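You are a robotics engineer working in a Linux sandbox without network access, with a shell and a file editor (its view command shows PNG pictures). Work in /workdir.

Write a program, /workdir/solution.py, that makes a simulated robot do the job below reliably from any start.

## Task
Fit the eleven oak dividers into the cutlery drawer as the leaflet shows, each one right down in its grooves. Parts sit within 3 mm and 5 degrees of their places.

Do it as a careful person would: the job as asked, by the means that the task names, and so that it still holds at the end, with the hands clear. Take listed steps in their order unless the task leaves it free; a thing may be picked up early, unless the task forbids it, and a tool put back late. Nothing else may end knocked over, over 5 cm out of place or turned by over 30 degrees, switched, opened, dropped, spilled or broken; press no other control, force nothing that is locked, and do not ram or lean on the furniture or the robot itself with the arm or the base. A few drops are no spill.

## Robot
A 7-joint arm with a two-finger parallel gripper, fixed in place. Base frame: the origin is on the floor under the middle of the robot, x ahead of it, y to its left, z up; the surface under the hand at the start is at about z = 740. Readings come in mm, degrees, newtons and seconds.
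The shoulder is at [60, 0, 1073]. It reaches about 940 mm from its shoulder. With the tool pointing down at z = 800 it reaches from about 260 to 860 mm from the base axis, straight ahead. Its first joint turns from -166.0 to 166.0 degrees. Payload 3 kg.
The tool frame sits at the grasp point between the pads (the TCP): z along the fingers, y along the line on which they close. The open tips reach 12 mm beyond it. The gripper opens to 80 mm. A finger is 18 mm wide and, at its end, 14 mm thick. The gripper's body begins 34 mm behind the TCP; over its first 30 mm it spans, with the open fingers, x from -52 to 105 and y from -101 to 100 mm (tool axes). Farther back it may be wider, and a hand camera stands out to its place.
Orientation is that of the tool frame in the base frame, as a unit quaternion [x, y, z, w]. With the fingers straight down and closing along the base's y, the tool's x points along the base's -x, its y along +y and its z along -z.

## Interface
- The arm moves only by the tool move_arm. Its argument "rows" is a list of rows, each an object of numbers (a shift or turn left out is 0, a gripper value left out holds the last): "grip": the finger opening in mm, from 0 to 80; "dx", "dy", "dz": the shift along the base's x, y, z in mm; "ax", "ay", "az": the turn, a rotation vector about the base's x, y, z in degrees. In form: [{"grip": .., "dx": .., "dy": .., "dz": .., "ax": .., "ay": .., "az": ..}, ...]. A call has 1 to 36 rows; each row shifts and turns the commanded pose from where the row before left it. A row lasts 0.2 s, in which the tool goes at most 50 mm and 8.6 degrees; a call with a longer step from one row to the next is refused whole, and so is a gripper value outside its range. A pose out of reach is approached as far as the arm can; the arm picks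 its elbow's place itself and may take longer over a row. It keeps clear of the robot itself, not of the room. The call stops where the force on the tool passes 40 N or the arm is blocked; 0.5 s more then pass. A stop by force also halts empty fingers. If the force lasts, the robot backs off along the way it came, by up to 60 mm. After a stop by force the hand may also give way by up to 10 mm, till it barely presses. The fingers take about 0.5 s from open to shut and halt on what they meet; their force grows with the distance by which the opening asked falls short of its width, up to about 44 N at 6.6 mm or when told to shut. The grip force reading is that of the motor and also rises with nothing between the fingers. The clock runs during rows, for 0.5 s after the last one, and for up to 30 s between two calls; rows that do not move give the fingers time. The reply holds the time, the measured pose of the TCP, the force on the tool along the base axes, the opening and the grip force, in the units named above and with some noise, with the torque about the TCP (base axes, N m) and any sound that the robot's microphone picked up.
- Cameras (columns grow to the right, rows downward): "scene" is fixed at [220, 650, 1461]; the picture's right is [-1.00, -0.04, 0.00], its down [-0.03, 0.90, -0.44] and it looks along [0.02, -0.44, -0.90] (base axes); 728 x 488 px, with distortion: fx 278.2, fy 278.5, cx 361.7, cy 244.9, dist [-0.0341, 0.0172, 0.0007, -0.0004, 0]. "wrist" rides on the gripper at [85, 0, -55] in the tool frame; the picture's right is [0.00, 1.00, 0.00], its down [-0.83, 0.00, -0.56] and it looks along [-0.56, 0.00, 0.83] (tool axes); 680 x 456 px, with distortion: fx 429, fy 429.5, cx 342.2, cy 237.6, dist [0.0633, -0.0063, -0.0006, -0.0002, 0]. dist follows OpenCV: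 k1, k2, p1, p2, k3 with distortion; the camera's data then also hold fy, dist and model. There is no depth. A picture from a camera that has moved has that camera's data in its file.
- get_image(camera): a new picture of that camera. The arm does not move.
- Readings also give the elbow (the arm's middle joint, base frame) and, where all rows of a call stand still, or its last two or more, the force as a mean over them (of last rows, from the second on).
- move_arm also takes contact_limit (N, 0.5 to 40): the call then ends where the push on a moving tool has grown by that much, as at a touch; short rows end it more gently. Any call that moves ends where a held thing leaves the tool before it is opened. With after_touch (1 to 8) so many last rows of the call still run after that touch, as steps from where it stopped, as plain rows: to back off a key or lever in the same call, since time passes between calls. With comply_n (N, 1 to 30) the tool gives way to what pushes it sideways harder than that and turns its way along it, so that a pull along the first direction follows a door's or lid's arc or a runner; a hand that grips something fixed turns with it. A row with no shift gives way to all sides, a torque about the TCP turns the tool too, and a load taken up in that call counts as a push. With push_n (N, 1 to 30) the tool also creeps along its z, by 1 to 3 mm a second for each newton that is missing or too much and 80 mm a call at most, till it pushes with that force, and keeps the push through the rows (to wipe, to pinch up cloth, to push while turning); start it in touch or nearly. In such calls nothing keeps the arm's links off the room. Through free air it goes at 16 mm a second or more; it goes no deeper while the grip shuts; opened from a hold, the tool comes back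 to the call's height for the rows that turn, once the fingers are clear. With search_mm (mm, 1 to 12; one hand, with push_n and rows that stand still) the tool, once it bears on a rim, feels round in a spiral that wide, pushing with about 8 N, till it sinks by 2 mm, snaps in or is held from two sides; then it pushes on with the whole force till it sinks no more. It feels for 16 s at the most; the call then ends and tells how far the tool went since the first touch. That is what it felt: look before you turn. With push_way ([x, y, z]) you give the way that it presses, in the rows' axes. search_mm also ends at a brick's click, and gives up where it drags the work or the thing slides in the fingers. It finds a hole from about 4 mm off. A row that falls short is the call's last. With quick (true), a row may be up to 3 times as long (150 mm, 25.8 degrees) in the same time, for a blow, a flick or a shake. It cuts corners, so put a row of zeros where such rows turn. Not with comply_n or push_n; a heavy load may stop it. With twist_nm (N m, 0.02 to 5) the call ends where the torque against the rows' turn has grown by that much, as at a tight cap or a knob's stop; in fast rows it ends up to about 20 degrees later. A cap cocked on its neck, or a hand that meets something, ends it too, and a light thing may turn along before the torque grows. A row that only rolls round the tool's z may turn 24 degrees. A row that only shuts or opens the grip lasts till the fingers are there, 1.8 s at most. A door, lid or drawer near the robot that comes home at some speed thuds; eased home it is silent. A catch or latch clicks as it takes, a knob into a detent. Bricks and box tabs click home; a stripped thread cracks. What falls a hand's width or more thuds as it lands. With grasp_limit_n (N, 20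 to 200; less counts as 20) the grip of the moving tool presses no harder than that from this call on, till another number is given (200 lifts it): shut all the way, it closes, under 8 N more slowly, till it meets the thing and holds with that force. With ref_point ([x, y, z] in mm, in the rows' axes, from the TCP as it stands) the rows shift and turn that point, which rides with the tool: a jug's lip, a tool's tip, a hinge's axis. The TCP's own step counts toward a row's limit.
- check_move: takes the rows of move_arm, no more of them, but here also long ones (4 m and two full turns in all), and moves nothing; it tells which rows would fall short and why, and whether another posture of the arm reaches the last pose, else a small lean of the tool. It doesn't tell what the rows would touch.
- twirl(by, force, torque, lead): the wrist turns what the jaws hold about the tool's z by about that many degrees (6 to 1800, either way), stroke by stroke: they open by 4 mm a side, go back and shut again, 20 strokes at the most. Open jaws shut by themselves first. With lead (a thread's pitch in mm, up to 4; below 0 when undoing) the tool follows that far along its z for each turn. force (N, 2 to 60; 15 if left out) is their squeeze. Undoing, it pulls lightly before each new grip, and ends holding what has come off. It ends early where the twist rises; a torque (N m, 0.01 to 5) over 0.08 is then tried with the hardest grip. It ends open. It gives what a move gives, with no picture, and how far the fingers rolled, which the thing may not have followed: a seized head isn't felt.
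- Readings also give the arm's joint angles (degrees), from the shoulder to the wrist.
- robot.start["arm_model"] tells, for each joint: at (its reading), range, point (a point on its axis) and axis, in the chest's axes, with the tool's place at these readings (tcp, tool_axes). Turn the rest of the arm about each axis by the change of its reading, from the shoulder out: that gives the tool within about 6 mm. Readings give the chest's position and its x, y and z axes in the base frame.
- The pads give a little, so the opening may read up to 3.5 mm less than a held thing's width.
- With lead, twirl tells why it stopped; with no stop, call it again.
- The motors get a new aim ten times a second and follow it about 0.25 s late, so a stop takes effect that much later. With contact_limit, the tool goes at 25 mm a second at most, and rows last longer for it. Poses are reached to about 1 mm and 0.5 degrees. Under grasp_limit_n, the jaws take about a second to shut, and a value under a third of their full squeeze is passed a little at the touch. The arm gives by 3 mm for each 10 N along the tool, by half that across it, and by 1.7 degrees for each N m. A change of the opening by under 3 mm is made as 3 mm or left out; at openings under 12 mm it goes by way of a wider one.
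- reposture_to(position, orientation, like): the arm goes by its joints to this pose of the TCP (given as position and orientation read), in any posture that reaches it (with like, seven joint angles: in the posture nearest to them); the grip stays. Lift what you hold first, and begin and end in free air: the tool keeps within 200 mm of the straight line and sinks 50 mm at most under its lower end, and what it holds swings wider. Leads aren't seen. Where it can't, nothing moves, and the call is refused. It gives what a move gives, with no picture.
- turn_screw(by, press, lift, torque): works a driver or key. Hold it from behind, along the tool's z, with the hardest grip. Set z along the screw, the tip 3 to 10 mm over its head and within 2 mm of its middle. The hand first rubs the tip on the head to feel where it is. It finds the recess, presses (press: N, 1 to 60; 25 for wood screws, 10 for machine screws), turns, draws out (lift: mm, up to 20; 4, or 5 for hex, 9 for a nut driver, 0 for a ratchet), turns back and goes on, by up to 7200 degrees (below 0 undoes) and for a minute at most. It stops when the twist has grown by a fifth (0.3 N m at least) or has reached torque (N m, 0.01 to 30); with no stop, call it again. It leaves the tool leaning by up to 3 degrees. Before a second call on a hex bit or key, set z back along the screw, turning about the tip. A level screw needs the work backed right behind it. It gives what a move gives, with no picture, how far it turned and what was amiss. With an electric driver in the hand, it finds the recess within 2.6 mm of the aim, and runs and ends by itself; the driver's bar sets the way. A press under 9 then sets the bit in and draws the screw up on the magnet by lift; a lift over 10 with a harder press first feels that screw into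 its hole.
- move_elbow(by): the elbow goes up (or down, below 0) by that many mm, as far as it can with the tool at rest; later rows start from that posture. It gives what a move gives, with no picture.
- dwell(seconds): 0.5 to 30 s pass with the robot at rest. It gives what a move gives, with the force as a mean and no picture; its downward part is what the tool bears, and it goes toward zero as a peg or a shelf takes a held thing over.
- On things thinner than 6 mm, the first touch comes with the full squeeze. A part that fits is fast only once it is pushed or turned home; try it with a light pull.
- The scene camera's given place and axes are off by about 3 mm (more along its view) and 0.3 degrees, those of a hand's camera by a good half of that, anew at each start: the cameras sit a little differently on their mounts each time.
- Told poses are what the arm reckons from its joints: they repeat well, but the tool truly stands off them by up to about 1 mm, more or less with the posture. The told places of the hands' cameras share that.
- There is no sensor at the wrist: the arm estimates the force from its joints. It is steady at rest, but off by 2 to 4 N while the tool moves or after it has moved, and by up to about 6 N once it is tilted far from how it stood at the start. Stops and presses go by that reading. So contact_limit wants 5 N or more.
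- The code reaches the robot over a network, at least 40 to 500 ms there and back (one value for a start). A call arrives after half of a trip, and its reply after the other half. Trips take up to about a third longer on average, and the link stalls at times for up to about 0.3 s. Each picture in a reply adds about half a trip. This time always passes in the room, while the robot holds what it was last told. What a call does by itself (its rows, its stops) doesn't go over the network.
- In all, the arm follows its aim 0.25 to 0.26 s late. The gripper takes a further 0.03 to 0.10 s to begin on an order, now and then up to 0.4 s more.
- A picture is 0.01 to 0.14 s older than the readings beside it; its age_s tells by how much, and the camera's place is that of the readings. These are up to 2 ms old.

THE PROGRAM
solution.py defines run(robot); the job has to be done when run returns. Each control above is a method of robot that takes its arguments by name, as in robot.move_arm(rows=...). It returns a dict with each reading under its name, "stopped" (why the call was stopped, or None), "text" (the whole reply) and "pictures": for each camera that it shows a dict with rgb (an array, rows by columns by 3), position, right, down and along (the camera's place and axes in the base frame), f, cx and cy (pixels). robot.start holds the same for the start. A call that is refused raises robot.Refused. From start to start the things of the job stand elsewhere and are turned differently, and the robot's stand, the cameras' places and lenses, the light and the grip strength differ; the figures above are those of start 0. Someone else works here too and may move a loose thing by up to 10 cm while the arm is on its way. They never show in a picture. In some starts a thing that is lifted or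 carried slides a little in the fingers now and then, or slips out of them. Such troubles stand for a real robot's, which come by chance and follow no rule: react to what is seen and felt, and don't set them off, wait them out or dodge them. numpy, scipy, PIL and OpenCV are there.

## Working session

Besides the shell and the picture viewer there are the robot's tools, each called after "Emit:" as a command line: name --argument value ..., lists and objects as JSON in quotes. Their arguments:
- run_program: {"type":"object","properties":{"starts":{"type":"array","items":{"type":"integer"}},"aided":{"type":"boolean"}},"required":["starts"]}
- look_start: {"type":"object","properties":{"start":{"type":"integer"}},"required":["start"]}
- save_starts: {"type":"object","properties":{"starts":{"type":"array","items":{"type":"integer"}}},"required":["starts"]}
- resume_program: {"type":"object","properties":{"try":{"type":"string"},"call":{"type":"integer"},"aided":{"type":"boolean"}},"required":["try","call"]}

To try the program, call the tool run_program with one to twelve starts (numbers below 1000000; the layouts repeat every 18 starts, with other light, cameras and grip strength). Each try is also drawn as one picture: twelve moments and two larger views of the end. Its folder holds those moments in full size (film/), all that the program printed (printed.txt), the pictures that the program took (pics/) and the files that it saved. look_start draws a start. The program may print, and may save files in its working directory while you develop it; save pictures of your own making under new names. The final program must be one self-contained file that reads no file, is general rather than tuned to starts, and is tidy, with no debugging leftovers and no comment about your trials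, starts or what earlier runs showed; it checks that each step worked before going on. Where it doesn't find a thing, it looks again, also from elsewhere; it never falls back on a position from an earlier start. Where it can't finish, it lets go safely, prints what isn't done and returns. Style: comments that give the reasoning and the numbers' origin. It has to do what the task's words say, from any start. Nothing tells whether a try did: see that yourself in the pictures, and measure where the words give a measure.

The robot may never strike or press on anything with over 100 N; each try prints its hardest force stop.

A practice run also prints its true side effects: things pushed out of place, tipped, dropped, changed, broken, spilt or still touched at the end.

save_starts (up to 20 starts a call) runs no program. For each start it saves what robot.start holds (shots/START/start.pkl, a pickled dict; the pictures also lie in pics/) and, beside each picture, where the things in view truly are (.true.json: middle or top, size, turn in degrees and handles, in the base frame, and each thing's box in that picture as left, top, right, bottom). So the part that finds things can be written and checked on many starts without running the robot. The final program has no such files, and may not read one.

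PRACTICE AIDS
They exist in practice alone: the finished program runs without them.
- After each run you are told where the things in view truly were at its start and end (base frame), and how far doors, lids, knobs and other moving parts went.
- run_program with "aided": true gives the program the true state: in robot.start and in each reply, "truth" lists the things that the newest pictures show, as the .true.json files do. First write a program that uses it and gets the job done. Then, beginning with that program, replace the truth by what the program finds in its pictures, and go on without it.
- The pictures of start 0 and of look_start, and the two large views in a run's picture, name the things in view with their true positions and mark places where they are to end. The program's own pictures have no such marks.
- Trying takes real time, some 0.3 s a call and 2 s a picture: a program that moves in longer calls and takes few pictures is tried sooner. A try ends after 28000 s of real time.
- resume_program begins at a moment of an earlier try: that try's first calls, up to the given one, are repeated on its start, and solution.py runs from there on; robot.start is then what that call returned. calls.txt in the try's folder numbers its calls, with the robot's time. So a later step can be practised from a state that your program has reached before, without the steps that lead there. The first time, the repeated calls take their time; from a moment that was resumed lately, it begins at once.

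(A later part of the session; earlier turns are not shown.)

```bash
cd /workdir && sed -n 1,420p src/c_job.py
```

```text
# ---------------------------------------------------------------- the job

# The places in the drawer's frame, in the leaflet's order. The liners' grooves face inward.
Place = collections.namedtuple('Place', 'kind pose')
FRONT_BAY = (GROOVED_X - LINER_X) / 2
PLACES = [Place('end liner', pose(x, 0, SEATED, yaw=90 * np.sign(x))) for x in (-LINER_X, LINER_X)]
PLACES += [Place('grooved divider', pose(GROOVED_X, 0, SEATED, yaw=90))]
PLACES += [Place('three-slot divider', pose(x, 0, SEATED, yaw=90)) for x in SLOTTED_X]
PLACES += [Place('two-slot divider', pose((GROOVED_X + LINER_X) / 2, y, SEATED)) for y in (0, *LANES[::2])]
PLACES += [Place('plain divider', pose(FRONT_BAY, y, SEATED)) for y in (0, *LANES[::2])]

OPENING = 20.0           # leaves 3 mm to the board and to its neighbours in the stand
LEAN = 19.0              # a board passes its groove's mouth at a lean of up to 20 degrees
PITCHES = (0, 5, 10)     # leant back further, the hand hides the top of the board from the camera
FLUSH = 2.5              # a top may feel this much too high: arm and camera add up to 2 mm of error

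# `tool` and `held` are poses. A grip that is `fit` is one with which the board can be fitted.
Grip = collections.namedtuple('Grip', 'tool held width opening fit')


def working_grip(kind, pitch):
    """The tool's pose in the frame of a board that is to be fitted, leant back by `pitch`.

    That far from the end, the camera looks down on the whole end face. A liner is gripped
    higher, because the fingers cannot follow it down beside the drawer's end.
    """
    from_end, depth = 66 - pitch / 2, 2 if kind == 'end liner' else 4
    return pose(from_end - SIZES[kind][0] / 2, 0, -depth, pitch=-pitch) @ DOWN


def ways_up(kind):
    """A board without slots is the same upside down."""
    return [np.eye(4)] + [pose(z=-HEIGHT, pitch=180)] * (kind not in SLOTTED)


class Thing:
    """The drawer or a stand, with the boards that are in it as a list of places."""

    def __init__(self, name, body, boards, height, level):
        self.name, self.body, self.boards, self.height = name, body, boards, height
        self.top = body.only(body.points[:, 2] > level - 0.1)
        self.pose = None
        self.picture = None      # in which it was last found

    def shape(self):
        """The edges of the top faces, which show in any light."""
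        return Shape.joined([(TOPS[b.kind], b.pose) for b in self.boards] + [(self.top, np.eye(4))])

    def whole(self):
        return Shape.joined([(BOARDS[b.kind], b.pose) for b in self.boards] + [(self.body, np.eye(4))])


def stand_of(name, kinds):
    boards = [Place(kind, pose(y=(i - (len(kinds) - 1) / 2) * STAND_PITCH)) for i, kind in enumerate(kinds)]
    body = stand_shape([(board.pose[1, 3], SIZES[board.kind][1]) for board in boards])
    return Thing(name, body, boards, STAND_TOP, COMB_TOP)


class Grooves:
    """The pair of grooves of one place, and the poses of a board on its way into them."""

    def __init__(self, kind, drawer, seat, held, shoulder):
        # The crosswise boards enter at the rim, the lengthwise ones at the top of the crosswise ones.
        self.mouth = drawer @ seat @ pose(z=-SEATED * (kind in CROSSWISE))
        self.at_front = kind == 'end liner' and seat[0, 3] < 0
        # The end under the camera leads. A liner leans inward, the others toward the robot.
        self.end = np.sign(held[0, 0])
        self.side = 1 if kind == 'end liner' else np.sign((inv(self.mouth) @ pose(*shoulder))[1, 3])
        self.length, thickness = SIZES[kind]
        self.corner = np.array([self.end * self.length / 2, self.side * thickness / 2, 0])

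    def board(self, along, across, depth, lean=0.0, rise=0.0):
        """The board's pose with its leading low corner at a depth and its other end higher by `rise`.

        `along` and `across` are how far it is off the middle of its play at the mouth, toward its
        leading end and toward the side to which it leans.
        """
        shift = self.end * along, self.side * (across - depth * np.tan(np.radians(lean))), -depth
        pitch = self.end * np.degrees(rise / self.length)
        tilt = pose(*self.corner + shift, roll=-self.side * lean, pitch=pitch)
        return self.mouth @ tilt @ pose(*(0, 0, HEIGHT) - self.corner)

    def depths(self, board):
        """How deep the two ends of a board at this pose are in the grooves."""
        ends = [(end * self.length / 2, 0, -HEIGHT) for end in (self.end, -self.end)]
        return -carry(inv(self.mouth) @ board, ends)[:, 2]


class Job:
    def __init__(self, robot):
        self.arm = Arm(robot)
        self.drawer = Thing('drawer', DRAWER, [], RIM, 0)
        self.stands = [stand_of(name, kinds) for name, kinds in STANDS.items()]
        self.table = TABLE_Z
        self.oak = None          # oakness above which a pixel is oak, in this light
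        self.kind = None         # of the board in the fingers
        self.held = None         # its pose in the tool's frame
        self.crease = None       # the row in which the camera sees its crease at that pose
        self.loose = None        # where a board was last that is neither held nor in a stand or place
        self.scene = []          # the drawer and the stands as they were seen along with it
        self.missed = []         # tool poses at which the loose board could not be gripped
        self.overview = []

    # ------------------------------------------------------------ finding things

    def look(self):
        """A picture from which the hand and the held board are left out."""
        picture = self.arm.look()
        if self.kind:
            picture.cover(carry(picture.tool @ self.held, BOARDS[self.kind].points), 12)
        return picture

    def survey(self):
        """Three pictures from high up, which together cover the table within the arm's reach."""
        self.overview = []
        azimuths = sorted((5, 42, 80), reverse=self.arm.azimuth(self.arm.aim) > 42)
        for azimuth in azimuths:
            self.travel(self.arm.perch(azimuth))
            self.overview.append(self.look())

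    def outward(self, T, axis):
        """The heading along one of a pose's axes that leads away from the robot."""
        heading = yaw_of(T) + 90 * axis
        return heading + 180 * (abs(wrap(heading - self.arm.azimuth(T))) > 90)

    def viewpoint(self, thing, T):
        if thing is self.drawer:
            return self.arm.viewpoint(T[:3, 3], self.outward(T, 1), 380)
        return self.arm.viewpoint(T[:3, 3], self.outward(T, 0), 290)

    def candidates(self, thing, picture, centre, half, count):
        """Fits of a thing at the likeliest places in a picture, either way round."""
        shape, is_drawer = thing.shape(), thing is self.drawer
        centre = np.r_[centre[:2], self.table + thing.height]
        found = scan(picture, shape, centre, half, np.arange(0, 180, 1.5 if is_drawer else 2.5),
                     None if is_drawer else self.oak, count)
        fits = [max((fit_flat(picture, shape, T @ pose(yaw=turn)) for turn in (0, 180)),
                    key=lambda fit: fit.hits.sum()) for _, T in found]
        return sorted(fits, key=lambda fit: -fit.hits.sum())

    @staticmethod
    def sound(fit):
        """Whether a fit rests on edges that run both ways, so that it cannot have slid along some."""
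        (along, many), (across, some) = fit.support_along(0), fit.support_along(1)
        return min(many, some) >= 6 and min(along, across) > 0.4 and fit.support > 0.5

    def confirm(self, thing, guess):
        """Looks at a place from above and takes the thing's pose from there, if it is there."""
        for _ in range(3):
            self.travel(self.viewpoint(thing, guess))
            picture = self.look()
            fit = self.candidates(thing, picture, guess[:3, 3], 130, 3)[0]
            LOG(' confirm', thing.name, parts_of(fit.pose), fit.support, fit.support_along(0), fit.support_along(1), fit.count / len(thing.shape().points))  # DBG
            if not self.sound(fit):
                return False
            # Seen askew or off centre, some of it may be out of the picture: look once more.
            shift, turn = gap(self.viewpoint(thing, fit.pose), self.viewpoint(thing, guess))
            if shift < 70 and turn < 20:
                thing.pose, thing.picture = fit.pose, picture
                return True
            guess = fit.pose
        return False

    def find(self, thing):
        """Looks for a thing where it last was, then over the whole table."""
        if thing.pose is not None:
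            self.overview = []
            if self.confirm(thing, thing.pose):
                return
        for _ in range(2):
            if not self.overview:
                self.survey()
            fits = []
            for picture in self.overview:
                _, picture.camera = self.arm.true_poses(picture, self.arm.errors)
                eye, along = picture.camera[:3, 3], picture.camera[:3, 2]
                fits += self.candidates(thing, picture, eye + along * (self.table - eye[2]) / along[2], 400, 2)
            fits.sort(key=lambda fit: -fit.hits.sum())
            LOG(' find', thing.name, [(parts_of(f.pose)[[0, 1, 5]], f.hits.sum(), round(f.support, 2)) for f in fits])  # DBG
            for fit in fits[:4]:
                if self.arm.reaches(self.viewpoint(thing, fit.pose)) and self.confirm(thing, fit.pose):
                    return
            self.overview = []
        raise Trouble(f'the {thing.name} was not found')

    def follow(self, thing, picture):
        """Refines a thing's pose in a picture. False if it is no longer where it was."""
        shape, guess = thing.shape(), raised(thing.pose, self.table + thing.height)
        # From 3 mm off, a fit can settle on neighbouring edges, so it is begun from all round.
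        fit = max((fit_flat(picture, shape, guess @ pose(x, y)) for x in (0, -3, 3) for y in (0, -3, 3)),
                  key=lambda fit: fit.hits.sum())
        LOG(' follow', thing.name, parts_of(inv(guess) @ fit.pose)[[0, 1, 2, 5]], 'err', fit.error, 'sup', fit.support, fit.support_along(0), fit.support_along(1))  # DBG
        if self.sound(fit):
            thing.pose = fit.pose
        return self.sound(fit)

    def look_round(self, point, heading):
        """Pictures of a point from the right, from steeply above, from the left and from in front."""
        pictures = []
        for turn, distance, pitch in ((55, 335, 0), (0, 360, -22), (-55, 335, 0), (0, 320, 11)):
            tools = [self.arm.viewpoint(point, heading + share * turn, distance + back, p)
                     for back in (0, 60, 120) for share in (1, 0.6) for p in range(pitch, 23, 11)]
            tools = [tool for tool in tools if self.arm.reaches(tool)
                     and self.off_leaflet(carry(tool, hand_points(self.arm.width)))]
            if tools:
                # A picture from where the arm has got to does nearly as well.
                with contextlib.suppress(Trouble):
                    self.travel(tools[0])
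                pictures.append(self.look())
        return pictures

    def calibrate(self):
        """Finds the errors of the camera and the arm, from pictures of the drawer from four sides."""
        arm = self.arm
        for _ in range(3):
            self.find(self.drawer)
            guess = self.drawer.pose
            pictures = [self.drawer.picture] + self.look_round(guess[:3, 3], self.outward(guess, 1))

            def place(x):
                return guess @ pose(*x[8:11], yaw=x[11])

            def poses(x):
                return [inv(arm.true_poses(picture, x[:8])[1]) @ place(x) for picture in pictures]

            # The camera is said to be off by about 1.5 mm and 0.15 degrees. Its turns are held
            # tighter than that, as they would else soak up the arm's errors from view to view.
            fit = Fit([(picture, DRAWER) for picture in pictures], poses,
                      (1, 1, 2, 0.05, 0.05, 0.05, 0.1, 0.1, 10, 10, 2, 2), (9, 7, 5, 4, 3, 2, 2))
            for picture in pictures:
                _, picture.camera = arm.true_poses(picture, fit.x[:8])
            singles = [fit_flat(picture, DRAWER, place(fit.x)) for picture in pictures]
            LOG('calib', fit.x, fit.error, fit.support, [(s.x, round(s.support, 2)) for s in singles])  # DBG
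            # The pictures only agree, to the arm's millimetre or so, if nobody has moved the drawer.
            if all(self.sound(single) and (np.abs(single.x) < (2, 2, 2, 1)).all() for single in singles):
                arm.errors, self.drawer.pose = fit.x[:8], place(fit.x)
                self.table = self.drawer.pose[2, 3] - RIM
                rim = [(x, y, 0) for x in range(-200, 200, 10) for y in (-116, 116)]
                uv = pictures[0].project(carry(self.drawer.pose, rim))
                self.oak = np.median(oakness(sample(pictures[0].rgb, uv[pictures[0].sees(uv)]))) + 0.2
                return
        raise Trouble('the pictures of the drawer do not agree')

    # ------------------------------------------------------------ keeping clear

    def robot_side(self):
        """On which side of the drawer the robot stands, as the sign of the drawer's y."""
        return np.sign(carry(inv(self.drawer.pose), self.arm.shoulder)[1])

    def gauge(self, things):
        """A function that tells the least distance of points from these things and from the table."""
        solids = [(inv(thing.pose), thing.shape().boxes) for thing in things]

        def clearance(points):
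            least = points[:, 2].min() - self.table
            for into, boxes in solids:
                inner = carry(into, points)
                near = distances(inner, np.array([(boxes[:, 0].min(0), boxes[:, 1].max(0))])) < 30
                least = min(least, distances(inner[near], boxes).min(initial=30))
            return least

        return clearance

    def off_leaflet(self, points):
        """Whether points keep out of the space behind the drawer in which the leaflet stands.

        Its foot is 2 cm or more behind the drawer. It is 265 mm high and leans back by 1 in 2.
        """
        x, y, z = carry(inv(self.drawer.pose), points).T
        return not ((np.abs(x) < 270) & (z + RIM < 275) & (-self.robot_side() * y > 141 + (z + RIM) / 2)).any()

    def height_for(self, target):
        """At which hand and board pass 3 cm above the front panel and what may be on it."""
        points = hand_points(self.arm.width)
        if self.kind:
            points = np.concatenate([points, carry(self.held, BOARDS[self.kind].points[::5])])
        highest = self.table + RIM + FRONT[1][2] + HEIGHT * (self.loose is not None and not self.kind)
        for height in np.arange(CRUISE, CRUISE + 200, 10):
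            swept = np.concatenate([carry(T, points) for T in self.arm.route(target, height)])
            if swept[:, 2].min() > highest + 30 and (self.loose is None or self.off_leaflet(swept)):
                break
        return height

    def travel(self, target):
        """Swings over to a pose. If the arm falls short, it tries again from its plainest posture."""
        # The elbow wanders sideways while the hand is tilted, and the third joint tells how far.
        wound = abs(self.arm.joints[2]) > 60 and tilt_of(target) < 25 and not self.kind
        if wound or not self.arm.swing(target, self.height_for(target)):
            self.arm.unwind()
            if not self.arm.swing(target, self.height_for(target)):
                raise Trouble('the arm was stopped on its way')

    # ------------------------------------------------------------ using the fingertips

    def touch(self, tool, beyond=7):
        """Comes down with shut fingers until they press with 10 N, or are that far below a pose."""
        arm, above = self.arm, pose(z=62) @ tool
        shift, turn = gap(arm.aim, above)
        if shift > 120 or turn > 45 or not arm.reaches(tool):
            self.travel(above)
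        arm.move(raised(arm.aim, above[2, 3]), step=10)
        if arm.width > 1:
            arm.grip(0)
        arm.move(above, step=15)
        return not (arm.move(pose(z=5) @ tool, step=5, contact_limit=12)
                    and arm.move(pose(z=-beyond) @ tool, step=1, contact_limit=10))

    def drag(self, tool, shift):
        """Draws a board along under the fingertips, which grip it better than the table does."""
        arm = self.arm
        # A board that lies aslant may sink away under the fingers before it bears them.
        if self.touch(tool, 25):
            arm.move(pose(*shift) @ arm.aim, step=8, push_n=8)
            arm.aim = arm.tool
        arm.move(pose(z=30) @ arm.aim, step=10)

    # ------------------------------------------------------------ taking a board from its stand

    def grasp(self, kind, board):
        """The tool's pose for a board in a stand, leant back only as far as the reach demands."""
        board = pose(*board[:3, 3], yaw=self.outward(board, 0))
        tools = [board @ working_grip(kind, pitch) for pitch in range(0, 21, 5)]
        return next((tool for tool in tools if self.arm.reaches(tool)), tools[-1])

    def seize(self, tool, width):
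        """Goes the last 4 cm along the fingers and shuts them. True if they hold that width."""
        arm, opening = self.arm, self.arm.width
        if arm.move(tool @ pose(z=-40), tool @ pose(z=-24), step=25):
            if not arm.move(tool, step=4, contact_limit=10):
                arm.move(arm.tool @ pose(z=-1))
            if gap(arm.tool, tool)[0] < 4:
                arm.grip(0)
                # The pads give, so the opening reads about 0.5 mm under the width.
                if abs(arm.width + 0.5 - width) < 0.9 + 0.03 * width:
                    return True
                arm.grip(opening)
        arm.move(arm.aim @ pose(z=-30), step=8)
        return False

    def in_slot(self, picture, stand, place):
        """The fit of a board in its stand, and by how much its top leans over to the stand's +y."""
        # The slots are so wide that a board can tip over by 12 degrees and stay like that.
        leans = [place.pose @ pose(0, 9.4 * side, 0, roll=-12 * side) for side in (0, 1, -1)]
        fits = [fit_flat(picture, TOPS[place.kind], stand.pose @ T) for T in leans]
        fit = fits[0] if fits[0].support > 0.8 else max(fits, key=lambda fit: fit.support)
        return fit, (inv(stand.pose @ place.pose) @ fit.pose)[1, 3]

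    def take_hold(self, stand, place):
        """Looks at a board in its stand and grips it. False if that did not work out."""
        arm, kind = self.arm, place.kind
        board = stand.pose @ place.pose
        # Aimed 30 mm short of the middle, the picture takes in both ends.
        self.travel(arm.aimed(raised(self.grasp(kind, board), CRUISE),
                              carry(pose(*board[:3, 3], yaw=self.outward(board, 0)), (-30, 0, 0))))
        if abs(arm.width - OPENING) > 1:
            arm.grip(OPENING)
        picture = self.look()
        if not self.follow(stand, picture):
            self.find(stand)
            return False
        # A board that leans, or a neighbour that leans toward it, leaves no room for a finger.
        for other in stand.boards:
            apart = other.pose[1, 3] - place.pose[1, 3]
            if abs(apart) < 1.5 * STAND_PITCH:
                fit, lean = self.in_slot(picture, stand, other)
                if fit.support > 0.5 and abs(lean) > 5 and lean * apart <= 0:
                    LOG(' LEANS', other.kind, lean)  # DBG
                    self.drag(pose(z=TIP + 4) @ self.grasp(other.kind, fit.pose), -lean * stand.pose[:3, 1])
                    return False
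        fit, _ = self.in_slot(picture, stand, place)
        LOG(' board', place.kind, fit.x, fit.support)  # DBG
        if fit.support < 0.6 or not self.seize(self.grasp(kind, fit.pose), SIZES[kind][1]):
            return False
        # The pads bring the board into their middle plane.
        x, _, z, _, pitch, _ = parts_of(inv(fit.pose) @ arm.tool @ DOWN)
        turned = 180 * (abs(yaw_of(inv(fit.pose) @ arm.tool @ DOWN)) > 90)
        self.held = inv(pose(x, 0, z, pitch=pitch, yaw=turned) @ DOWN)
        LOG(' prior', parts_of(inv(fit.pose) @ arm.tool @ DOWN))  # DBG
        return True

    def make_room(self, stand, place):
        """Slides a stand away from the drawer where the hand would meet the drawer's front."""
        away = stand.pose[:3, 1] * -np.sign((inv(stand.pose) @ self.drawer.pose)[1, 3])
        clearance = self.gauge([self.drawer])

        def shortfall(board):
            hand = carry(self.grasp(board.kind, stand.pose @ board.pose), hand_points(OPENING))
            return next(s for s in range(200) if clearance(hand + away * s) > 4)

        needed = shortfall(place)
        if not needed:
            return True
        LOG(' room', needed)  # DBG
        handles = [board for board in stand.boards if not shortfall(board)]
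        if not handles:
            raise Trouble(f'the {stand.name} is too close to the drawer')
        if self.take_hold(stand, min(handles, key=lambda board: abs(board.pose[1, 3]))):
            shift = pose(*away * (needed + 3))
            self.arm.load = 0.0
            self.arm.move(shift @ self.arm.aim, step=4, contact_limit=15)
            self.arm.grip(OPENING)
            stand.pose = shift @ stand.pose
        return False

    def pick(self, kind):
        """Lifts a board of this kind from its stand; one that is not found there counts as loose.

        One that could only be reached with the hand leant far back is set aside to be gripped anew.
        """
        stand = next(stand for stand in self.stands if any(b.kind == kind for b in stand.boards))
        for _ in range(8):
            # The nearest to the drawer first, while others are left by which to slide the stand.
            place = min((board for board in stand.boards if board.kind == kind),
                        key=lambda board: gap(stand.pose @ board.pose, self.drawer.pose)[0])
            if self.make_room(stand, place) and self.take_hold(stand, place):
                self.kind = kind
                break
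        else:
            self.loose = stand.pose @ place.pose
```

```bash
cd /workdir && sed -n 420,930p src/c_job.py
```

```text
            self.loose = stand.pose @ place.pose
        stand.boards = [board for board in stand.boards if board is not place]
        if self.kind:
            self.lift()
            if tilt_of(inv(self.held)) > PITCHES[-1] + 2:
                self.set_aside()

    # ------------------------------------------------------------ taking a loose board

    def as_seen(self, stand, pictures):
        """A copy of a stand with its boards where their tops show: a falling board pushes them."""
        any(self.follow(stand, picture) for picture in pictures[1::2])
        seen = copy.copy(stand)
        seen.boards = []
        for place in stand.boards:
            fit, lean = max((self.in_slot(picture, stand, place) for picture in pictures),
                            key=lambda found: found[0].hits.sum())
            seen.boards.append(Place(place.kind, place.pose @ pose(y=lean * (fit.support > 0.7))))
        return seen

    def seek(self, kind):
        """The pose of the loose board: it is sought where it last was, then all along the table."""
        self.find(self.drawer)
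        for stand in self.stands:
            if stand.boards and gap(stand.pose, self.loose)[0] < 250:
                # With the board lying across it, a stand may be past recognising.
                with contextlib.suppress(Trouble):
                    self.find(stand)
        spots = [self.loose @ pose(z=-HEIGHT / 2)] * 2 + [self.drawer.pose @ pose(x) for x in (-300, 0, 300)]
        found = []
        for spot, turn in zip(spots, (0, 25, 0, -20, 0)):
            spot = raised(spot, min(spot[2, 3], self.table + 50))
            pictures = self.look_round(spot[:3, 3], self.arm.azimuth(spot) + turn)
            if len(pictures) < 2:
                continue
            self.scene = [self.drawer] + [self.as_seen(stand, pictures) for stand in self.stands]
            fits = locate(pictures, kind, [(thing.whole(), thing.pose) for thing in self.scene],
                          self.oak - 0.05, [self.loose])
            LOG(' seek', len(pictures), [(parts_of(inv(self.drawer.pose) @ f.pose), f.hits.sum(), f.support, f.depth) for f in fits[:3]])  # DBG
            # A board in plain view shows some 70 % of its edges; chance fits get up to 50 %.
            found += [fit for fit in fits[:1] if fit.support > 0.45 and fit.hits.sum() > 2 * SIZES[kind][0]]
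            if found and found[-1].support > 0.6:
                break
        if not found:
            raise Trouble(f'the {kind} that was lost could not be found')
        return max(found, key=lambda fit: fit.support).pose

    def grips(self, kind, board):
        """Grips from above on a board at this pose, the handiest first."""
        length, thickness = SIZES[kind]
        box = corners((-length / 2, -thickness / 2, -HEIGHT), (length / 2, thickness / 2, 0))
        options = []

        def add(cost, board, on_board, width, fit):
            # The pads turn the board into their middle plane, so the hand may come askew.
            for roll in (0, -6, 6) if width == HEIGHT else (0, -14, 14) + (-30, 30, -45, 45) * (not fit):
                tool, wider = board @ on_board @ pose(roll=roll), max(abs(roll) - 16, 0)
                if tilt_of(tool) < (25 if wider else 42):
                    # Stood up on its lower edge, the board rides up between the pads.
                    rise = carry(board, box)[:, 2].min() - carry(tool @ inv(on_board), box)[:, 2].min()
                    held = pose(z=max(rise, 0) / tool[2, 2] * (wider > 0)) @ inv(on_board)
                    grip = Grip(tool, held, width, width + 9 + wider, fit)
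                    options.append((cost + abs(roll) + 4 * wider + tilt_of(tool) / 4, grip))

        for flip, turn, pitch in itertools.product(ways_up(kind), (0, 180), PITCHES):
            add(pitch / 2 - 100, board @ flip, pose(yaw=turn) @ working_grip(kind, pitch), thickness, True)
        # The opening, and the heights of the TCP over the board's middle. By its width, the tips
        # pass the board's far face or, where it lies flat, stop short of it.
        by_faces, by_width = (thickness, (21, 26)), (HEIGHT, (0, 13 - thickness / 2, 16 - thickness / 2))
        pitches, spots = (0, -12, 12, -25, 25, -40, 40, -55, 55), span(length / 2 - 20, (length - 40) / 12)
        for quarter, (width, heights) in enumerate((by_faces, by_width) * 2):
            side = pose(z=-HEIGHT / 2, roll=90 * quarter)
            for height, turn, pitch, x in itertools.product(heights, (0, 180), pitches, spots):
                cost = 2 * (height - heights[0]) + abs(pitch) / 4 + abs(abs(x) - 60) / 10
                add(cost, board, side @ pose(x, 0, height, pitch=pitch, yaw=turn) @ DOWN, width, False)
        return [grip for _, grip in sorted(options, key=lambda option: option[0])]

    def rests(self, kind, standing):
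        """Poses on the front panel's top, on which a board can be put down to be gripped anew.

        The hand that stands a board up lies on its side with one finger under it, so that end
        of the board juts out beyond the panel, toward the robot.
        """
        (back, _, _), (face, end, top) = FRONT
        turns = ways_up(kind) if standing else [pose(roll=roll) @ pose(z=HEIGHT / 2) for roll in (90, -90)]
        height = HEIGHT if standing else SIZES[kind][1] / 2
        middle = self.drawer.pose @ pose((back + face) / 2, 0, top + height)
        return [middle @ pose(y=self.robot_side() * (end - inset), yaw=yaw) @ turn
                for inset in (100, 45, 30, 18) for yaw in (90, -90) for turn in turns]

    def plan(self, kind, board):
        """A grip on the loose board, and where to put it down unless that grip will do for fitting."""
        arm, clearance = self.arm, self.gauge(self.scene)
        toward_robot = self.drawer.pose[:3, 1] * self.robot_side()
        grips = [grip for grip in self.grips(kind, board) if arm.reaches(grip.tool)
                 and all(gap(grip.tool @ MOUNT, tool @ MOUNT)[0] > 20 for tool in self.missed)]
        # The fingers have to be free all the way from open to shut.
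        hands = {opening: np.concatenate([hand_points(w) for w in np.arange(opening, width + 4, -14)])
                 for opening, width in {(grip.opening, grip.width) for grip in grips}}

        @functools.cache
        def room(i):
            """How far a grip keeps off other things, and its palm and camera off the board."""
            grip = grips[i]
            hand = carry(grip.tool, hands[grip.opening])
            behind = hand[hands[grip.opening][:, 2] < -30]
            own = distances(carry(inv(board), behind), BOARDS[kind].boxes).min() - 2
            return min(clearance(hand), own) if self.off_leaflet(hand) else -1

        def handy(tool, opening):
            upright = tilt_of(tool) < 58 and abs(tool[2, 1]) < 0.1 and arm.reaches(tool)
            sideways = abs(tool[2, 1]) > 0.99 and tool[:3, 0] @ toward_robot > 0.88
            hand = carry(tool, hands[opening])
            return (upright or sideways) and clearance(hand) > 4 and self.off_leaflet(hand)

        # What cannot be stood up at once is first laid flat where the hand is free to choose.
        for standing, margin in ((True, 2.5), (True, 0.6), (False, 2.5), (False, 0.6)):
            rests = self.rests(kind, standing)
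            for i, grip in enumerate(grips):
                if room(i) > margin:
                    if grip.fit:
                        return grip, None
                    for rest in rests:
                        if handy(rest @ inv(grip.held), grip.opening):
                            return grip, rest
        return None, None

    def draw_out(self, kind, board):
        """Drags a board at which the hand cannot get to the nearest place where it can."""
        clearance = self.gauge(self.scene)
        length, thickness = SIZES[kind]
        points, middle = carry(board, BOARDS[kind].points[::3]), carry(board, (0, 0, -HEIGHT / 2))
        grid = itertools.product(span(length / 2, 5), span(thickness / 2, 5), np.linspace(-HEIGHT, 0, 11))
        faces = carry(board, list(grid))
        resting = min(clearance(points + (0, 0, 2)), 0) - 1
        # Drawn off whatever it leans on, it will lie flat at the height of its lowest point.
        flat = pose(*middle[:2], points[:, 2].min() + thickness / 2 + 1, yaw=yaw_of(board))
        lying = flat @ pose(roll=90) @ pose(z=HEIGHT / 2)
        lying_points = carry(lying, BOARDS[kind].points[::3])
        grips = [flat @ pose(end * (length / 2 - 32), 0, 15 - thickness / 2, pitch=pitch, yaw=turn) @ DOWN
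                 for end in (1, -1, 0) for pitch in (0, -25, 25) for turn in (0, 180)]
        tools = []
        for along, across in itertools.product((0, 35, -35, 70, -70), (0, 0.25, -0.25, 0.5, -0.5)):
            spot = carry(flat, (along, across * np.ptp(carry(inv(flat), points)[:, 1]), 0))
            near = faces[np.linalg.norm((faces - spot)[:, :2], axis=1) < 14, 2]
            if len(near):
                # Beside the drawer, the hand only fits if it is about square to it.
                tip = pose(*spot[:2], near.max() - 2, yaw=yaw_of(self.drawer.pose))
                leans = poses_from([0], [0], [0], [0], (0, -10, 10, -22, 22, -35, 35),
                                   np.add.outer((0, 6, -6, 15, -15), (0, 90, 180, 270)).ravel())[0]
                tools += list(tip @ leans @ pose(z=TIP + 3) @ DOWN)

        def free(tool, hand):
            placed = carry(tool, hand)
            return self.arm.reaches(tool, 4) and clearance(placed) > 1.5 and self.off_leaflet(placed)

        def on_table(point):
            """The table's edge is not known, but the table is as deep as the front panel is wide."""
            x, y, _ = carry(inv(self.drawer.pose), point)
            return y * self.robot_side() < 130 and abs(x) < 500

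        def promising(shift):
            return (on_table(middle + shift) and self.off_leaflet(lying_points + shift)
                    and any(free(pose(*shift) @ grip, opened) for grip in grips))

        shut, opened = hand_points(0), hand_points(HEIGHT + 9)
        tools = [tool for tool in tools if free(tool, shut)]
        steps = sorted(itertools.product(span(195, 15), span(195, 15), [0]), key=np.linalg.norm)[5:]
        # Where there is no straight way out, it is drawn by the part that is 5 cm or more ahead of
        # its middle, and the rest swings after. Places where it cannot lie quite flat come last.
        options = itertools.product((-np.inf, 50), filter(promising, steps @ flat[:3, :3].T))
        for lead, shift in sorted(options, key=lambda option: clearance(lying_points + option[1]) < -0.5):
            way = [pose(*shift * share) for share in np.linspace(1, 0, 16)]
            front = points[(points - middle) @ unit(shift) > lead]
            if len(front) and all(clearance(carry(T, front) + (0, 0, 2)) > resting for T in way):
                for tool in tools:
                    tip = carry(tool, (0, 0, TIP))
                    if ((tip - middle) @ unit(shift) > lead and on_table(tip + shift)
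                            and all(free(T @ tool, shut) for T in way)):
                        LOG(' DRAW', shift, lead)  # DBG
                        self.travel(pose(z=62) @ tool)
                        self.drag(tool, shift)
                        self.loose = way[0] @ lying
                        return
        raise Trouble(f'the {kind} lies where the hand cannot get at it')

    def push_out(self, kind, board, stand):
        """Pushes a board that lies between others along its length until one end juts out.

        Dragged under the fingertips, it would take the stand along.
        """
        arm, clearance, shut = self.arm, self.gauge(self.scene), hand_points(0)
        half, middle = SIZES[kind][0] / 2, carry(board, (0, 0, -HEIGHT / 2))

        def free(tool):
            hand = carry(tool, shut)
            return arm.reaches(tool, 4) and clearance(hand) > 2 and self.off_leaflet(hand)

        def ways(ahead, shift):
            """The fingertips start 6 mm behind the board and have to cover some of its end face."""
            face = carry(inv(ahead) @ board, [(0, 0, -z) for z in range(5, 50, 5)])
            for pitch, yaw in itertools.product((0, -12, 12, -24, 24, -33, -42), (0, 180, 90, 270)):
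                lean = pose(pitch=-pitch) @ pose(yaw=yaw) @ DOWN
                tips = carry(lean, shut[shut[:, 2] == TIP])
                x, _, z = tips[tips[:, 0].argmax()]
                for across, height in itertools.product((0, 5, -5, 10, -10), (-6, -2, 4, 9)):
                    if ((face[:, 2] > height + 1) & (np.abs(face[:, 1] - across) < tips[:, 1].max())).any():
                        yield [ahead @ pose(gone - half - x, across, height - z) @ lean
                               for gone in np.linspace(-6, shift, 8)]

        # The stand's boards end 115 mm from its middle. Beside them, the palm needs 7 cm beyond
        # that; where it can pass over them, the fingers need only 3 cm.
        pushes, comb = [], STAND_TOP + COMB_TOP
        for jut, turn in itertools.product((70, 50, 30), (180, 0)):
            ahead = pose(*middle, yaw=self.outward(board, 0) + turn)
            centre = carry(inv(ahead), stand.pose[:3, 3])[0]
            shift, beyond = centre + 115 + jut - half, 115 + jut - half - COMB_X[1]
            way = next((way for way in ways(ahead, shift) if all(map(free, way))), None)
            if way and shift > 10:
                # Once its middle is beyond the comb, it tips over that until its end is on the table.
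                edge = raised(ahead @ pose(centre + COMB_X[1]), self.table + comb)
                tipped = pose(pitch=np.degrees(comb / (half + beyond)) * (beyond > 0))
                pushes.append((way, edge @ tipped @ inv(edge) @ pose(*shift * ahead[:3, 0]) @ board))
        if not pushes:
            raise Trouble(f'the {kind} lies in its stand where the hand cannot get at it')
        way, self.loose = next((push for push in pushes if self.plan(kind, push[1])[0]), pushes[0])
        LOG(' PUSH', len(pushes), parts_of(inv(stand.pose) @ self.loose))  # DBG
        self.travel(pose(z=62) @ way[0])
        arm.grip(0)
        if arm.move(way[0], step=5, contact_limit=10):
            arm.move(way[-1], step=4, contact_limit=10)
        back = 6 * unit((way[0] - way[-1])[:3, 3])
        arm.move(pose(*back) @ arm.aim, pose(z=62) @ arm.aim, step=8)

    def put_down(self, rest, opening):
        """Lowers the held board to a pose until it is borne, lets go and draws the fingers back."""
        arm, tool = self.arm, rest @ inv(self.held)
        self.travel(pose(z=60) @ tool)
        arm.move(pose(z=8) @ tool, step=10)
        arm.move(pose(z=-1.5) @ tool, step=1.5, contact_limit=8)
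        arm.grip(opening)
        self.loose, self.kind = arm.tool @ self.held, None
        arm.move(arm.aim @ pose(z=-45), step=6)

    def set_aside(self):
        """Stands the held board on the front panel."""
        rests = self.rests(self.kind, True)[:2 * len(ways_up(self.kind))]
        self.put_down(min(rests, key=lambda rest: gap(rest @ inv(self.held), self.arm.aim)[1]), OPENING)

    def retrieve(self, place):
        """One step toward having the loose board in a working grip. True if it is in its place."""
        arm, kind = self.arm, place.kind
        self.loose = board = self.seek(kind)
        off = carry(inv(self.drawer.pose @ place.pose) @ board, corners((-100, 0, -HEIGHT), (100, 0, 0)))
        if np.abs(off[:, 1]).max() < 2.5 and off[:, 2].max() < 12 and self.press_home(place):
            return True
        grip, rest = self.plan(kind, board)
        if grip is None:
            # With its middle between the combs of a stand, it rests on the stand alone.
            middle = board @ pose(z=-HEIGHT / 2)
            stand = min(self.stands, key=lambda stand: gap(stand.pose, middle)[0])
            if (np.abs(inv(stand.pose) @ middle)[:2, 3] < (55, 95)).all():
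                self.push_out(kind, board, stand)
            else:
                self.draw_out(kind, board)
            return False
        LOG(' plan', grip.width, grip.fit, parts_of(inv(grip.held) @ DOWN), 'tilt', tilt_of(grip.tool), 'rest', rest is not None and (parts_of(inv(self.drawer.pose) @ rest), tilt_of(rest @ inv(grip.held))))  # DBG
        self.travel(grip.tool @ pose(z=-70))
        arm.grip(grip.opening)
        if not self.seize(grip.tool, grip.width):
            self.missed.append(grip.tool)
            return False
        self.kind, self.held, self.missed = kind, grip.held, []
        self.lift()
        if rest is None:
            self.loose = None
        else:
            self.put_down(rest, grip.opening)
        return False

    # ------------------------------------------------------------ fitting a board

    def lift(self):
        """Draws the board up slowly, as it may still stick between things."""
        self.arm.move(pose(z=25) @ self.arm.aim, step=5)

    def way_round(self, place):
        """The place's pose in the drawer, turned end for end where that suits the hand better."""
        clearance = self.gauge([self.drawer])

        def cost(T):
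            tool = self.drawer.pose @ T @ inv(self.held)
            cramped = clearance(carry(pose(z=20) @ tool, hand_points(OPENING))) < 1
            return not self.arm.reaches(tool), cramped, abs(self.arm.wrist_for(tool) + 45)

        turns = (0,) if place.kind == 'end liner' else (0, 180)
        return min((place.pose @ pose(yaw=turn) for turn in turns), key=cost)

    def hover(self, place):
        """Measures the drawer and the held board anew. Gives the grooves, or None if that fails."""
        arm, kind = self.arm, place.kind
        for aside in (0, 18, -18, 0):
            seat = self.way_round(place)
            x, y = seat[:2, 3]

            def over(x):
                """The tool's pose with the board over that x of the drawer, and the way it looks."""
                board = self.drawer.pose @ pose(x - seat[0, 3]) @ seat @ pose(y=aside)
                tool = raised(board @ inv(self.held), CRUISE)
                return tool, pose(*board[:3, 3], yaw=heading_of(tool))

            tool, middle = over(np.clip(x, -140, 140))
            self.travel(arm.aimed(tool, carry(middle, (-30, 0, 0))))
            if not self.follow(self.drawer, self.look()):
                self.find(self.drawer)
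                continue
            # Then with the pale floor behind all of the board's end, from 30 mm inside the nearer wall.
            tool, middle = over(np.clip(x, -140, 140) if kind in CROSSWISE else FRONT_BAY)
            lower_edge = carry(tool @ self.held, (np.sign(self.held[0, 0]) * SIZES[kind][0] / 2, 0, -HEIGHT))
            self.travel(arm.aimed(tool, carry(middle, (-77, 0, -HEIGHT)), lower_edge))
            fit = fit_held(arm.look(), kind, self.held)
            g = grip_on(self.held)  # DBG
            LOG('  held', parts_of(inv(self.held @ g) @ fit.pose @ g), 'sup', fit.support_along(0), fit.support_along(1), fit.support_along(2))  # DBG
            if fit.support_along(0)[0] > 0.7 and fit.support > 0.75:
                self.held, self.crease = fit.pose, fit.crease
                return Grooves(kind, self.drawer.pose, seat, self.held, arm.shoulder)
        return None

    def where(self, grooves, label):  # DBG
        g, arm = grooves, self.arm  # DBG
        length, thickness = SIZES[self.kind]  # DBG
        B = inv(g.mouth) @ arm.tool @ self.held  # DBG
        p = carry(B, [(e * length / 2, g.side * thickness / 2, -HEIGHT) for e in (g.end, -g.end)])  # DBG
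        LOG('   at', label, 'along', g.end * p[0, 0] - length / 2, 'across', g.side * p[:, 1] - thickness / 2 + p[:, 2] * np.tan(np.radians(g.side * parts_of(B)[3])), 'depth', -p[:, 2], 'F', arm.force @ g.mouth[:3, :3] * [g.end, g.side, 1], 'M', np.array(arm.reply['moment']) @ g.mouth[:3, :3])  # DBG

    def steer(self, grooves, *stages, **options):
        return self.arm.move(*(grooves.board(*stage) @ inv(self.held) for stage in stages), **options)

    def depths(self, grooves):
        """How deep the two ends are in the grooves. An end that is caught pivots the board."""
        picture = self.arm.look()
        crease = crease_row(picture, self.kind, self.held)
        LOG('   crease', crease - self.crease)  # DBG
        # The light moves the crease by up to 4 rows, which is one degree. No end can be held up
        # by as much as 100 rows, so that would be another edge.
        if 4 < abs(crease - self.crease) < 100:
            self.held, self.crease = pivoted(picture, self.kind, self.held, crease - self.crease), crease
        LOG('   depths', grooves.depths(self.arm.tool @ self.held))  # DBG
        return grooves.depths(self.arm.tool @ self.held)

    def enter(self, grooves):
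        """Feels the board 14 mm into its grooves. True if both ends have gone in.

        Leant over, the board shows the grooves only a corner, which finds them from 2 mm off.
        Each stage starts to one side of the aim and goes past it, so that a wall stops the board
        whatever the arm's error; the arm and the pads give way by the rest.
        """
        # At this depth the leant board takes up all but 2.4 mm of the groove's width.
        dip = (SIZES[self.kind][1] - 1.6) * np.tan(np.radians(LEAN)) + 0.5
        self.travel(raised(grooves.board(-1.3, -1.3, -25, 6, 5.5) @ inv(self.held), self.arm.aim[2, 3]))
        if not self.steer(grooves, (-1.3, -1.3, -25, 6, 5.5), (-1.3, -1.3, -4, LEAN, 5.5), step=20, turn=4):
            return False
        self.where(grooves, 'above')  # DBG
        stages = [(-1.3, -1.3, dip, LEAN, 5.5),      # the leading corner dips into its groove
                  (1.6, -1.3, dip, LEAN, 5.5),       # and goes along to the groove's bottom,
                  (1.6, -1.3, dip, LEAN, -3),        # which lets the other end down into its own
                  (1.0, 2.2, dip, LEAN, -3),         # both ends go across to the grooves' sides
                  (0.6, 2.0, 5.5, 0, -2),            # and about those the board is stood up
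                  (0.3, 0.5, 14, 0)]
        for stage in stages:
            if not self.steer(grooves, stage, step=1.5, turn=2.5, contact_limit=20):
                self.where(grooves, stages.index(stage))  # DBG
                return False
            self.where(grooves, stages.index(stage))  # DBG
        return self.depths(grooves).min() > 4

    def lower(self, grooves):
        """Takes the board down until the fingertips are at the grooves' mouth. True if it followed."""
        # At the front, the finger widens 16 mm above its tip and only so far fits beside the panel.
        stop = self.drawer.pose[2, 3] + FRONT[1][2] - 16 if grooves.at_front else grooves.mouth[2, 3] + 2
        tips = carry(grooves.board(0, 0, 0) @ inv(self.held), corners((-9, 0, TIP), (9, 0, TIP)))
        deepest = tips[:, 2].min() - stop
        if grooves.at_front:
            self.steer(grooves, (0.3, 0.5, deepest, 2), step=3, contact_limit=12)
            self.where(grooves, 'down')  # DBG
            return True
        # Halfway down, a two-slot divider's slots have to pass the bottoms of the three-slot ones.
        for depth, step in ((HEIGHT / 2 - 4, 3), (deepest, 1.5)):
            for _ in range(3):
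                went = self.steer(grooves, (0.3, 0.5, depth), step=step, contact_limit=9)
                self.where(grooves, 'down')  # DBG
                if went:
                    break
                reached = grooves.depths(self.arm.tool @ self.held).mean() + 1.2
                ring = [(0.3 + 1.8 * np.cos(a), 0.3 + 1.8 * np.sin(a), reached)
                        for a in np.radians(np.arange(45, 406, 90))]
                self.steer(grooves, *ring, (0.5, 0.4, reached), step=1.2, contact_limit=20)
                self.where(grooves, 'wiggled')  # DBG
        return self.depths(grooves).min() > 18

    def press(self, place, along):
        """Presses on a board with the shut fingers. Gives how far its top stands proud there."""
        arm = self.arm
        spot = self.drawer.pose @ place.pose @ pose(along)
        turn = min((0, 180), key=lambda turn: abs(wrap(yaw_of(spot) + turn - heading_of(arm.aim))))
        if place.kind == 'end liner':
            # Leant inward, the fingers miss the drawer's end, which is 6 mm higher.
            spot = spot @ pose(y=8, roll=-10)
        elif place.kind in CROSSWISE:
            # Leant a little, the tips come down on one edge, more softly than flat on flat.
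            spot = spot @ pose(roll=-7)
        tool = spot @ pose(z=TIP, yaw=turn) @ DOWN
        touched = self.touch(tool)
        proud = arm.tool[2, 3] - tool[2, 3]
        LOG(' press', along, proud, touched, arm.force)  # DBG
        arm.move(raised(arm.aim, max(tool[2, 3] + 62, arm.aim[2, 3] + 20)), step=12)
        return proud if touched else np.inf

    def press_home(self, place):
        """Presses a board right down. True if the fingers then feel its top at the height due."""
        middle = 28 * (place.kind in CROSSWISE)      # beside the middle slot and what goes into it
        proud = self.press(place, middle)
        if FLUSH < proud < 24:
            # A board that is cocked in its grooves comes free when its higher end is pressed.
            for end in (1, -1):
                self.press(place, end * (SIZES[place.kind][0] / 2 - 32))
            proud = self.press(place, middle)
        return -4 < proud <= FLUSH

    def insert(self, place):
        """One try at fitting the held board. True if it is right down; else it is held or loose."""
        arm = self.arm
        grooves = self.hover(place)
        if grooves is None:
            # It has shifted too far in the fingers to be measured: it is gripped anew.
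            self.set_aside()
            return False
        if not (self.enter(grooves) and self.lower(grooves)):
            LOG(' RETRY')  # DBG
            arm.move(raised(arm.aim, self.drawer.pose[2, 3] + 75), step=6)
            return False
        arm.grip(15 if grooves.at_front else OPENING)
        self.loose, self.kind = self.drawer.pose @ place.pose, None
        arm.move(pose(z=25) @ arm.aim, step=8)
        return self.press_home(place)

    def fit(self, place):
        """Brings one board from its stand into its place, whatever happens to it on the way."""
        for step in range(18):
            try:
                if step == 0:
                    self.pick(place.kind)
                elif self.insert(place) if self.kind else self.retrieve(place):
                    self.loose = None
                    self.drawer.boards.append(place)
                    return
            except Slipped:
                LOG(' SLIPPED', parts_of(inv(self.drawer.pose) @ self.arm.tool @ self.held))  # DBG
                self.loose, self.kind = self.arm.tool @ self.held, None
                self.arm.grip(OPENING)
        raise Trouble(f'the {place.kind} would not go into its grooves')

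    def doubtful(self):
        """The places whose boards do not look right down in them, seen from four sides."""
        drawer = self.drawer
        self.find(drawer)
        pictures = self.look_round(drawer.pose[:3, 3], self.outward(drawer.pose, 1))
        places = []
        for place in drawer.boards:
            top = TOPS[place.kind]
            top = Shape(top.points, top.along, np.sort(carry(inv(place.pose), drawer.shape().boxes), 1))
            fit = Fit([(picture, top) for picture in pictures],
                      lambda x: [inv(picture.camera) @ drawer.pose @ place.pose @ pose(0, *x[:2], pitch=x[2])
                                 for picture in pictures], (0.5, 3, 1), (5, 4, 3, 2, 2))
            proud = fit.x[1] + abs(np.radians(fit.x[2])) * SIZES[place.kind][0] / 2
            LOG(' final', place.kind, fit.x, proud, fit.support)  # DBG
            if fit.support < 0.5 or proud > 2:
                places.append(place)
        return places

    def run(self):
        self.calibrate()
        for stand in self.stands:
            self.find(stand)
        for place in PLACES:
            LOG('==', place.kind)  # DBG
            self.fit(place)
        for place in self.doubtful():
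            if not self.press_home(place):
                raise Trouble(f'one {place.kind} is not right down in its grooves')

    def withdraw(self):
        """Lets go of a board that is still held, and raises the hand clear of everything."""
        arm = self.arm
        with contextlib.suppress(Trouble, Slipped, arm.robot.Refused):
            if self.kind:
                self.set_aside()
        with contextlib.suppress(Slipped, arm.robot.Refused):
            arm.move(raised(arm.aim, max(arm.aim[2, 3], CRUISE + 40)), step=20)


def run(robot):
    job = Job(robot)
    try:
        job.run()
    except Exception as trouble:     # whatever it was, the hand still has to let go and come clear
        missing = [place.kind for place in PLACES[len(job.drawer.boards):]]
        print(f'Not done: {trouble}. Still to be fitted: {", ".join(missing) or "none"}.')
    job.withdraw()
```

Emit:
resume_program --try "041_start173" --call 362

```text
start 173: the program ran to its end; ended at 957 s after 85 calls; force stops 0; side effects: none; picture: runs/042_start173/film.png
truly, at the start (base frame, mm): drawer carcass middle [291.0, 440.0, 792.0], turned -37.0 degrees; end liner middle [67.0, 812.0, 771.0], turned 43.0 degrees; end liner middle [134.0, 739.0, 771.0], turned 43.0 degrees; grooved divider middle [89.0, 787.0, 771.0], turned 43.0 degrees; three-slot divider middle [44.0, 836.0, 771.0], turned 43.0 degrees; three-slot divider middle [112.0, 763.0, 771.0], turned 43.0 degrees; two-slot divider middle [659.0, 342.0, 771.0], turned 9.0 degrees; two-slot divider middle [669.0, 277.0, 771.0], turned 9.0 degrees; two-slot divider middle [680.0, 212.0, 771.0], turned 9.0 degrees; plain divider middle [664.0, 310.0, 771.0], turned 9.0 degrees; plain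 divider middle [675.0, 245.0, 771.0], turned 9.0 degrees; plain divider middle [685.0, 180.0, 771.0], turned 9.0 degrees; slotted stand middle [672.0, 261.0, 749.0], turned -81.0 degrees
truly, at the end (base frame, mm): drawer carcass middle [281.0, 449.0, 792.0], turned -38.0 degrees; end liner middle [456.0, 312.0, 777.0], turned 52.0 degrees; end liner middle [135.0, 564.0, 777.0], turned -128.0 degrees; grooved divider middle [322.0, 417.0, 777.0], turned 52.0 degrees; three-slot divider middle [411.0, 347.0, 777.0], turned -128.0 degrees; three-slot divider middle [367.0, 382.0, 777.0], turned 52.0 degrees; two-slot divider middle [389.0, 365.0, 777.0], turned 142.0 degrees; two-slot divider middle [354.0, 321.0, 777.0], turned 142.0 degrees; two-slot divider middle [423.0, 409.0, 777.0], turned 142.0 degrees; plain divider middle [229.0, 490.0, 777.0], turned -38.0 degrees; plain divider middle [675.0, 245.0, 771.0], turned 9.0 degrees; plain divider middle [685.0, 180.0, 771.0], turned 9.0 degrees; leaflet middle [534.0, 695.0, 873.0], turned -26.0 degrees; slotted stand middle [75.0, 803.0, 749.0], turned -47.0 degrees
DONE 3
```

Emit:
resume_program --try "041_start173" --call 382

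```text
start 173: the program crashed; ended at 958 s after 52 calls; force stops 0; side effects: cd long1 is still touched; picture: runs/043_start173/film.png
truly, at the start (base frame, mm): drawer carcass middle [291.0, 440.0, 792.0], turned -37.0 degrees; end liner middle [67.0, 812.0, 771.0], turned 43.0 degrees; end liner middle [134.0, 739.0, 771.0], turned 43.0 degrees; grooved divider middle [89.0, 787.0, 771.0], turned 43.0 degrees; three-slot divider middle [44.0, 836.0, 771.0], turned 43.0 degrees; three-slot divider middle [112.0, 763.0, 771.0], turned 43.0 degrees; two-slot divider middle [659.0, 342.0, 771.0], turned 9.0 degrees; two-slot divider middle [669.0, 277.0, 771.0], turned 9.0 degrees; two-slot divider middle [680.0, 212.0, 771.0], turned 9.0 degrees; plain divider middle [664.0, 310.0, 771.0], turned 9.0 degrees; plain divider middle [675.0, 245.0, 771.0], turned 9.0 degrees; plain divider middle [685.0, 180.0, 771.0], turned 9.0 degrees; slotted stand middle [672.0, 261.0, 749.0], turned -81.0 degrees
truly, at the end (base frame, mm): drawer carcass middle [281.0, 449.0, 792.0], turned -38.0 degrees; end liner middle [456.0, 312.0, 777.0], turned 52.0 degrees; end liner middle [135.0, 564.0, 777.0], turned -128.0 degrees; grooved divider middle [322.0, 418.0, 777.0], turned 52.0 degrees; three-slot divider middle [411.0, 347.0, 777.0], turned -128.0 degrees; three-slot divider middle [367.0, 382.0, 777.0], turned 52.0 degrees; two-slot divider middle [389.0, 365.0, 777.0], turned 142.0 degrees; two-slot divider middle [354.0, 320.0, 777.0], turned 142.0 degrees; two-slot divider middle [423.0, 409.0, 777.0], turned 142.0 degrees; plain divider middle [88.0, 478.0, 1121.0], turned -93.0 degrees; plain divider middle [703.0, 286.0, 771.0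], turned 7.0 degrees; plain divider middle [711.0, 220.0, 771.0], turned 7.0 degrees
Traceback (most recent call last):
  File "solution.py", line 1859, in run
    if job.insert(place) if job.kind else job.retrieve(place): print("DONE",step); break
                                          ~~~~~~~~~~~~^^^^^^^
  File "solution.py", line 1587, in retrieve
    self.put_down(rest, grip.opening)
    ~~~~~~~~~~~~~^^^^^^^^^^^^^^^^^^^^
  File "solution.py", line 1547, in put_down
    self.travel(pose(z=60) @ tool)
    ~~~~~~~~~~~^^^^^^^^^^^^^^^^^^^
  File "solution.py", line 1180, in travel
    self.arm.unwind()
    ~~~~~~~~~~~~~~~^^
  File "solution.py", line 851, in unwind
    self.read(self.robot.reposture_to(position=(perch[:3, 3] - self.offset).tolist(),
              ~~~~~~~~~~~~~~~~~~~~~~~^^^^^^^^^^^^^^^^^^^^^^^^^^^^^^^^^^^^^^^^^^^^^^^^
Refused: it found no way there; nothing moved
```

Emit:
resume_program --try "041_start155" --call 278

```text
start 155: the program ran to its end; ended at 1043 s after 131 calls; force stops 2, the hardest at 40 N; side effects: none; picture: runs/044_start155/film.png
truly, at the start (base frame, mm): drawer carcass middle [291.0, 440.0, 792.0], turned -37.0 degrees; end liner middle [67.0, 812.0, 771.0], turned 43.0 degrees; end liner middle [134.0, 739.0, 771.0], turned 43.0 degrees; grooved divider middle [89.0, 787.0, 771.0], turned 43.0 degrees; three-slot divider middle [44.0, 836.0, 771.0], turned 43.0 degrees; three-slot divider middle [112.0, 763.0, 771.0], turned 43.0 degrees; two-slot divider middle [659.0, 342.0, 771.0], turned 9.0 degrees; two-slot divider middle [669.0, 277.0, 771.0], turned 9.0 degrees; two-slot divider middle [680.0, 212.0, 771.0], turned 9.0 degrees; plain divider middle [664.0, 310.0, 771.0],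 turned 9.0 degrees; plain divider middle [675.0, 245.0, 771.0], turned 9.0 degrees; plain divider middle [685.0, 180.0, 771.0], turned 9.0 degrees
truly, at the end (base frame, mm): drawer carcass middle [277.0, 447.0, 792.0], turned -39.0 degrees; end liner middle [450.0, 308.0, 777.0], turned 51.0 degrees; end liner middle [133.0, 564.0, 777.0], turned -129.0 degrees; grooved divider middle [317.0, 415.0, 777.0], turned 51.0 degrees; three-slot divider middle [405.0, 343.0, 777.0], turned -129.0 degrees; three-slot divider middle [362.0, 379.0, 777.0], turned 51.0 degrees; two-slot divider middle [659.0, 342.0, 771.0], turned 9.0 degrees; two-slot divider middle [669.0, 277.0, 771.0], turned 9.0 degrees; two-slot divider middle [680.0, 212.0, 771.0], turned 9.0 degrees; plain divider middle [664.0, 310.0, 771.0], turned 9.0 degrees; plain divider middle [675.0, 245.0, 771.0], turned 9.0 degrees; plain divider middle [685.0, 180.0, 771.0], turned 9.0 degrees; slotted stand middle [672.0, 261.0, 749.0], turned -81.0 degrees; leaflet middle [534.0, 695.0, 873.0], turned -26.0 degrees
DONE 6
```

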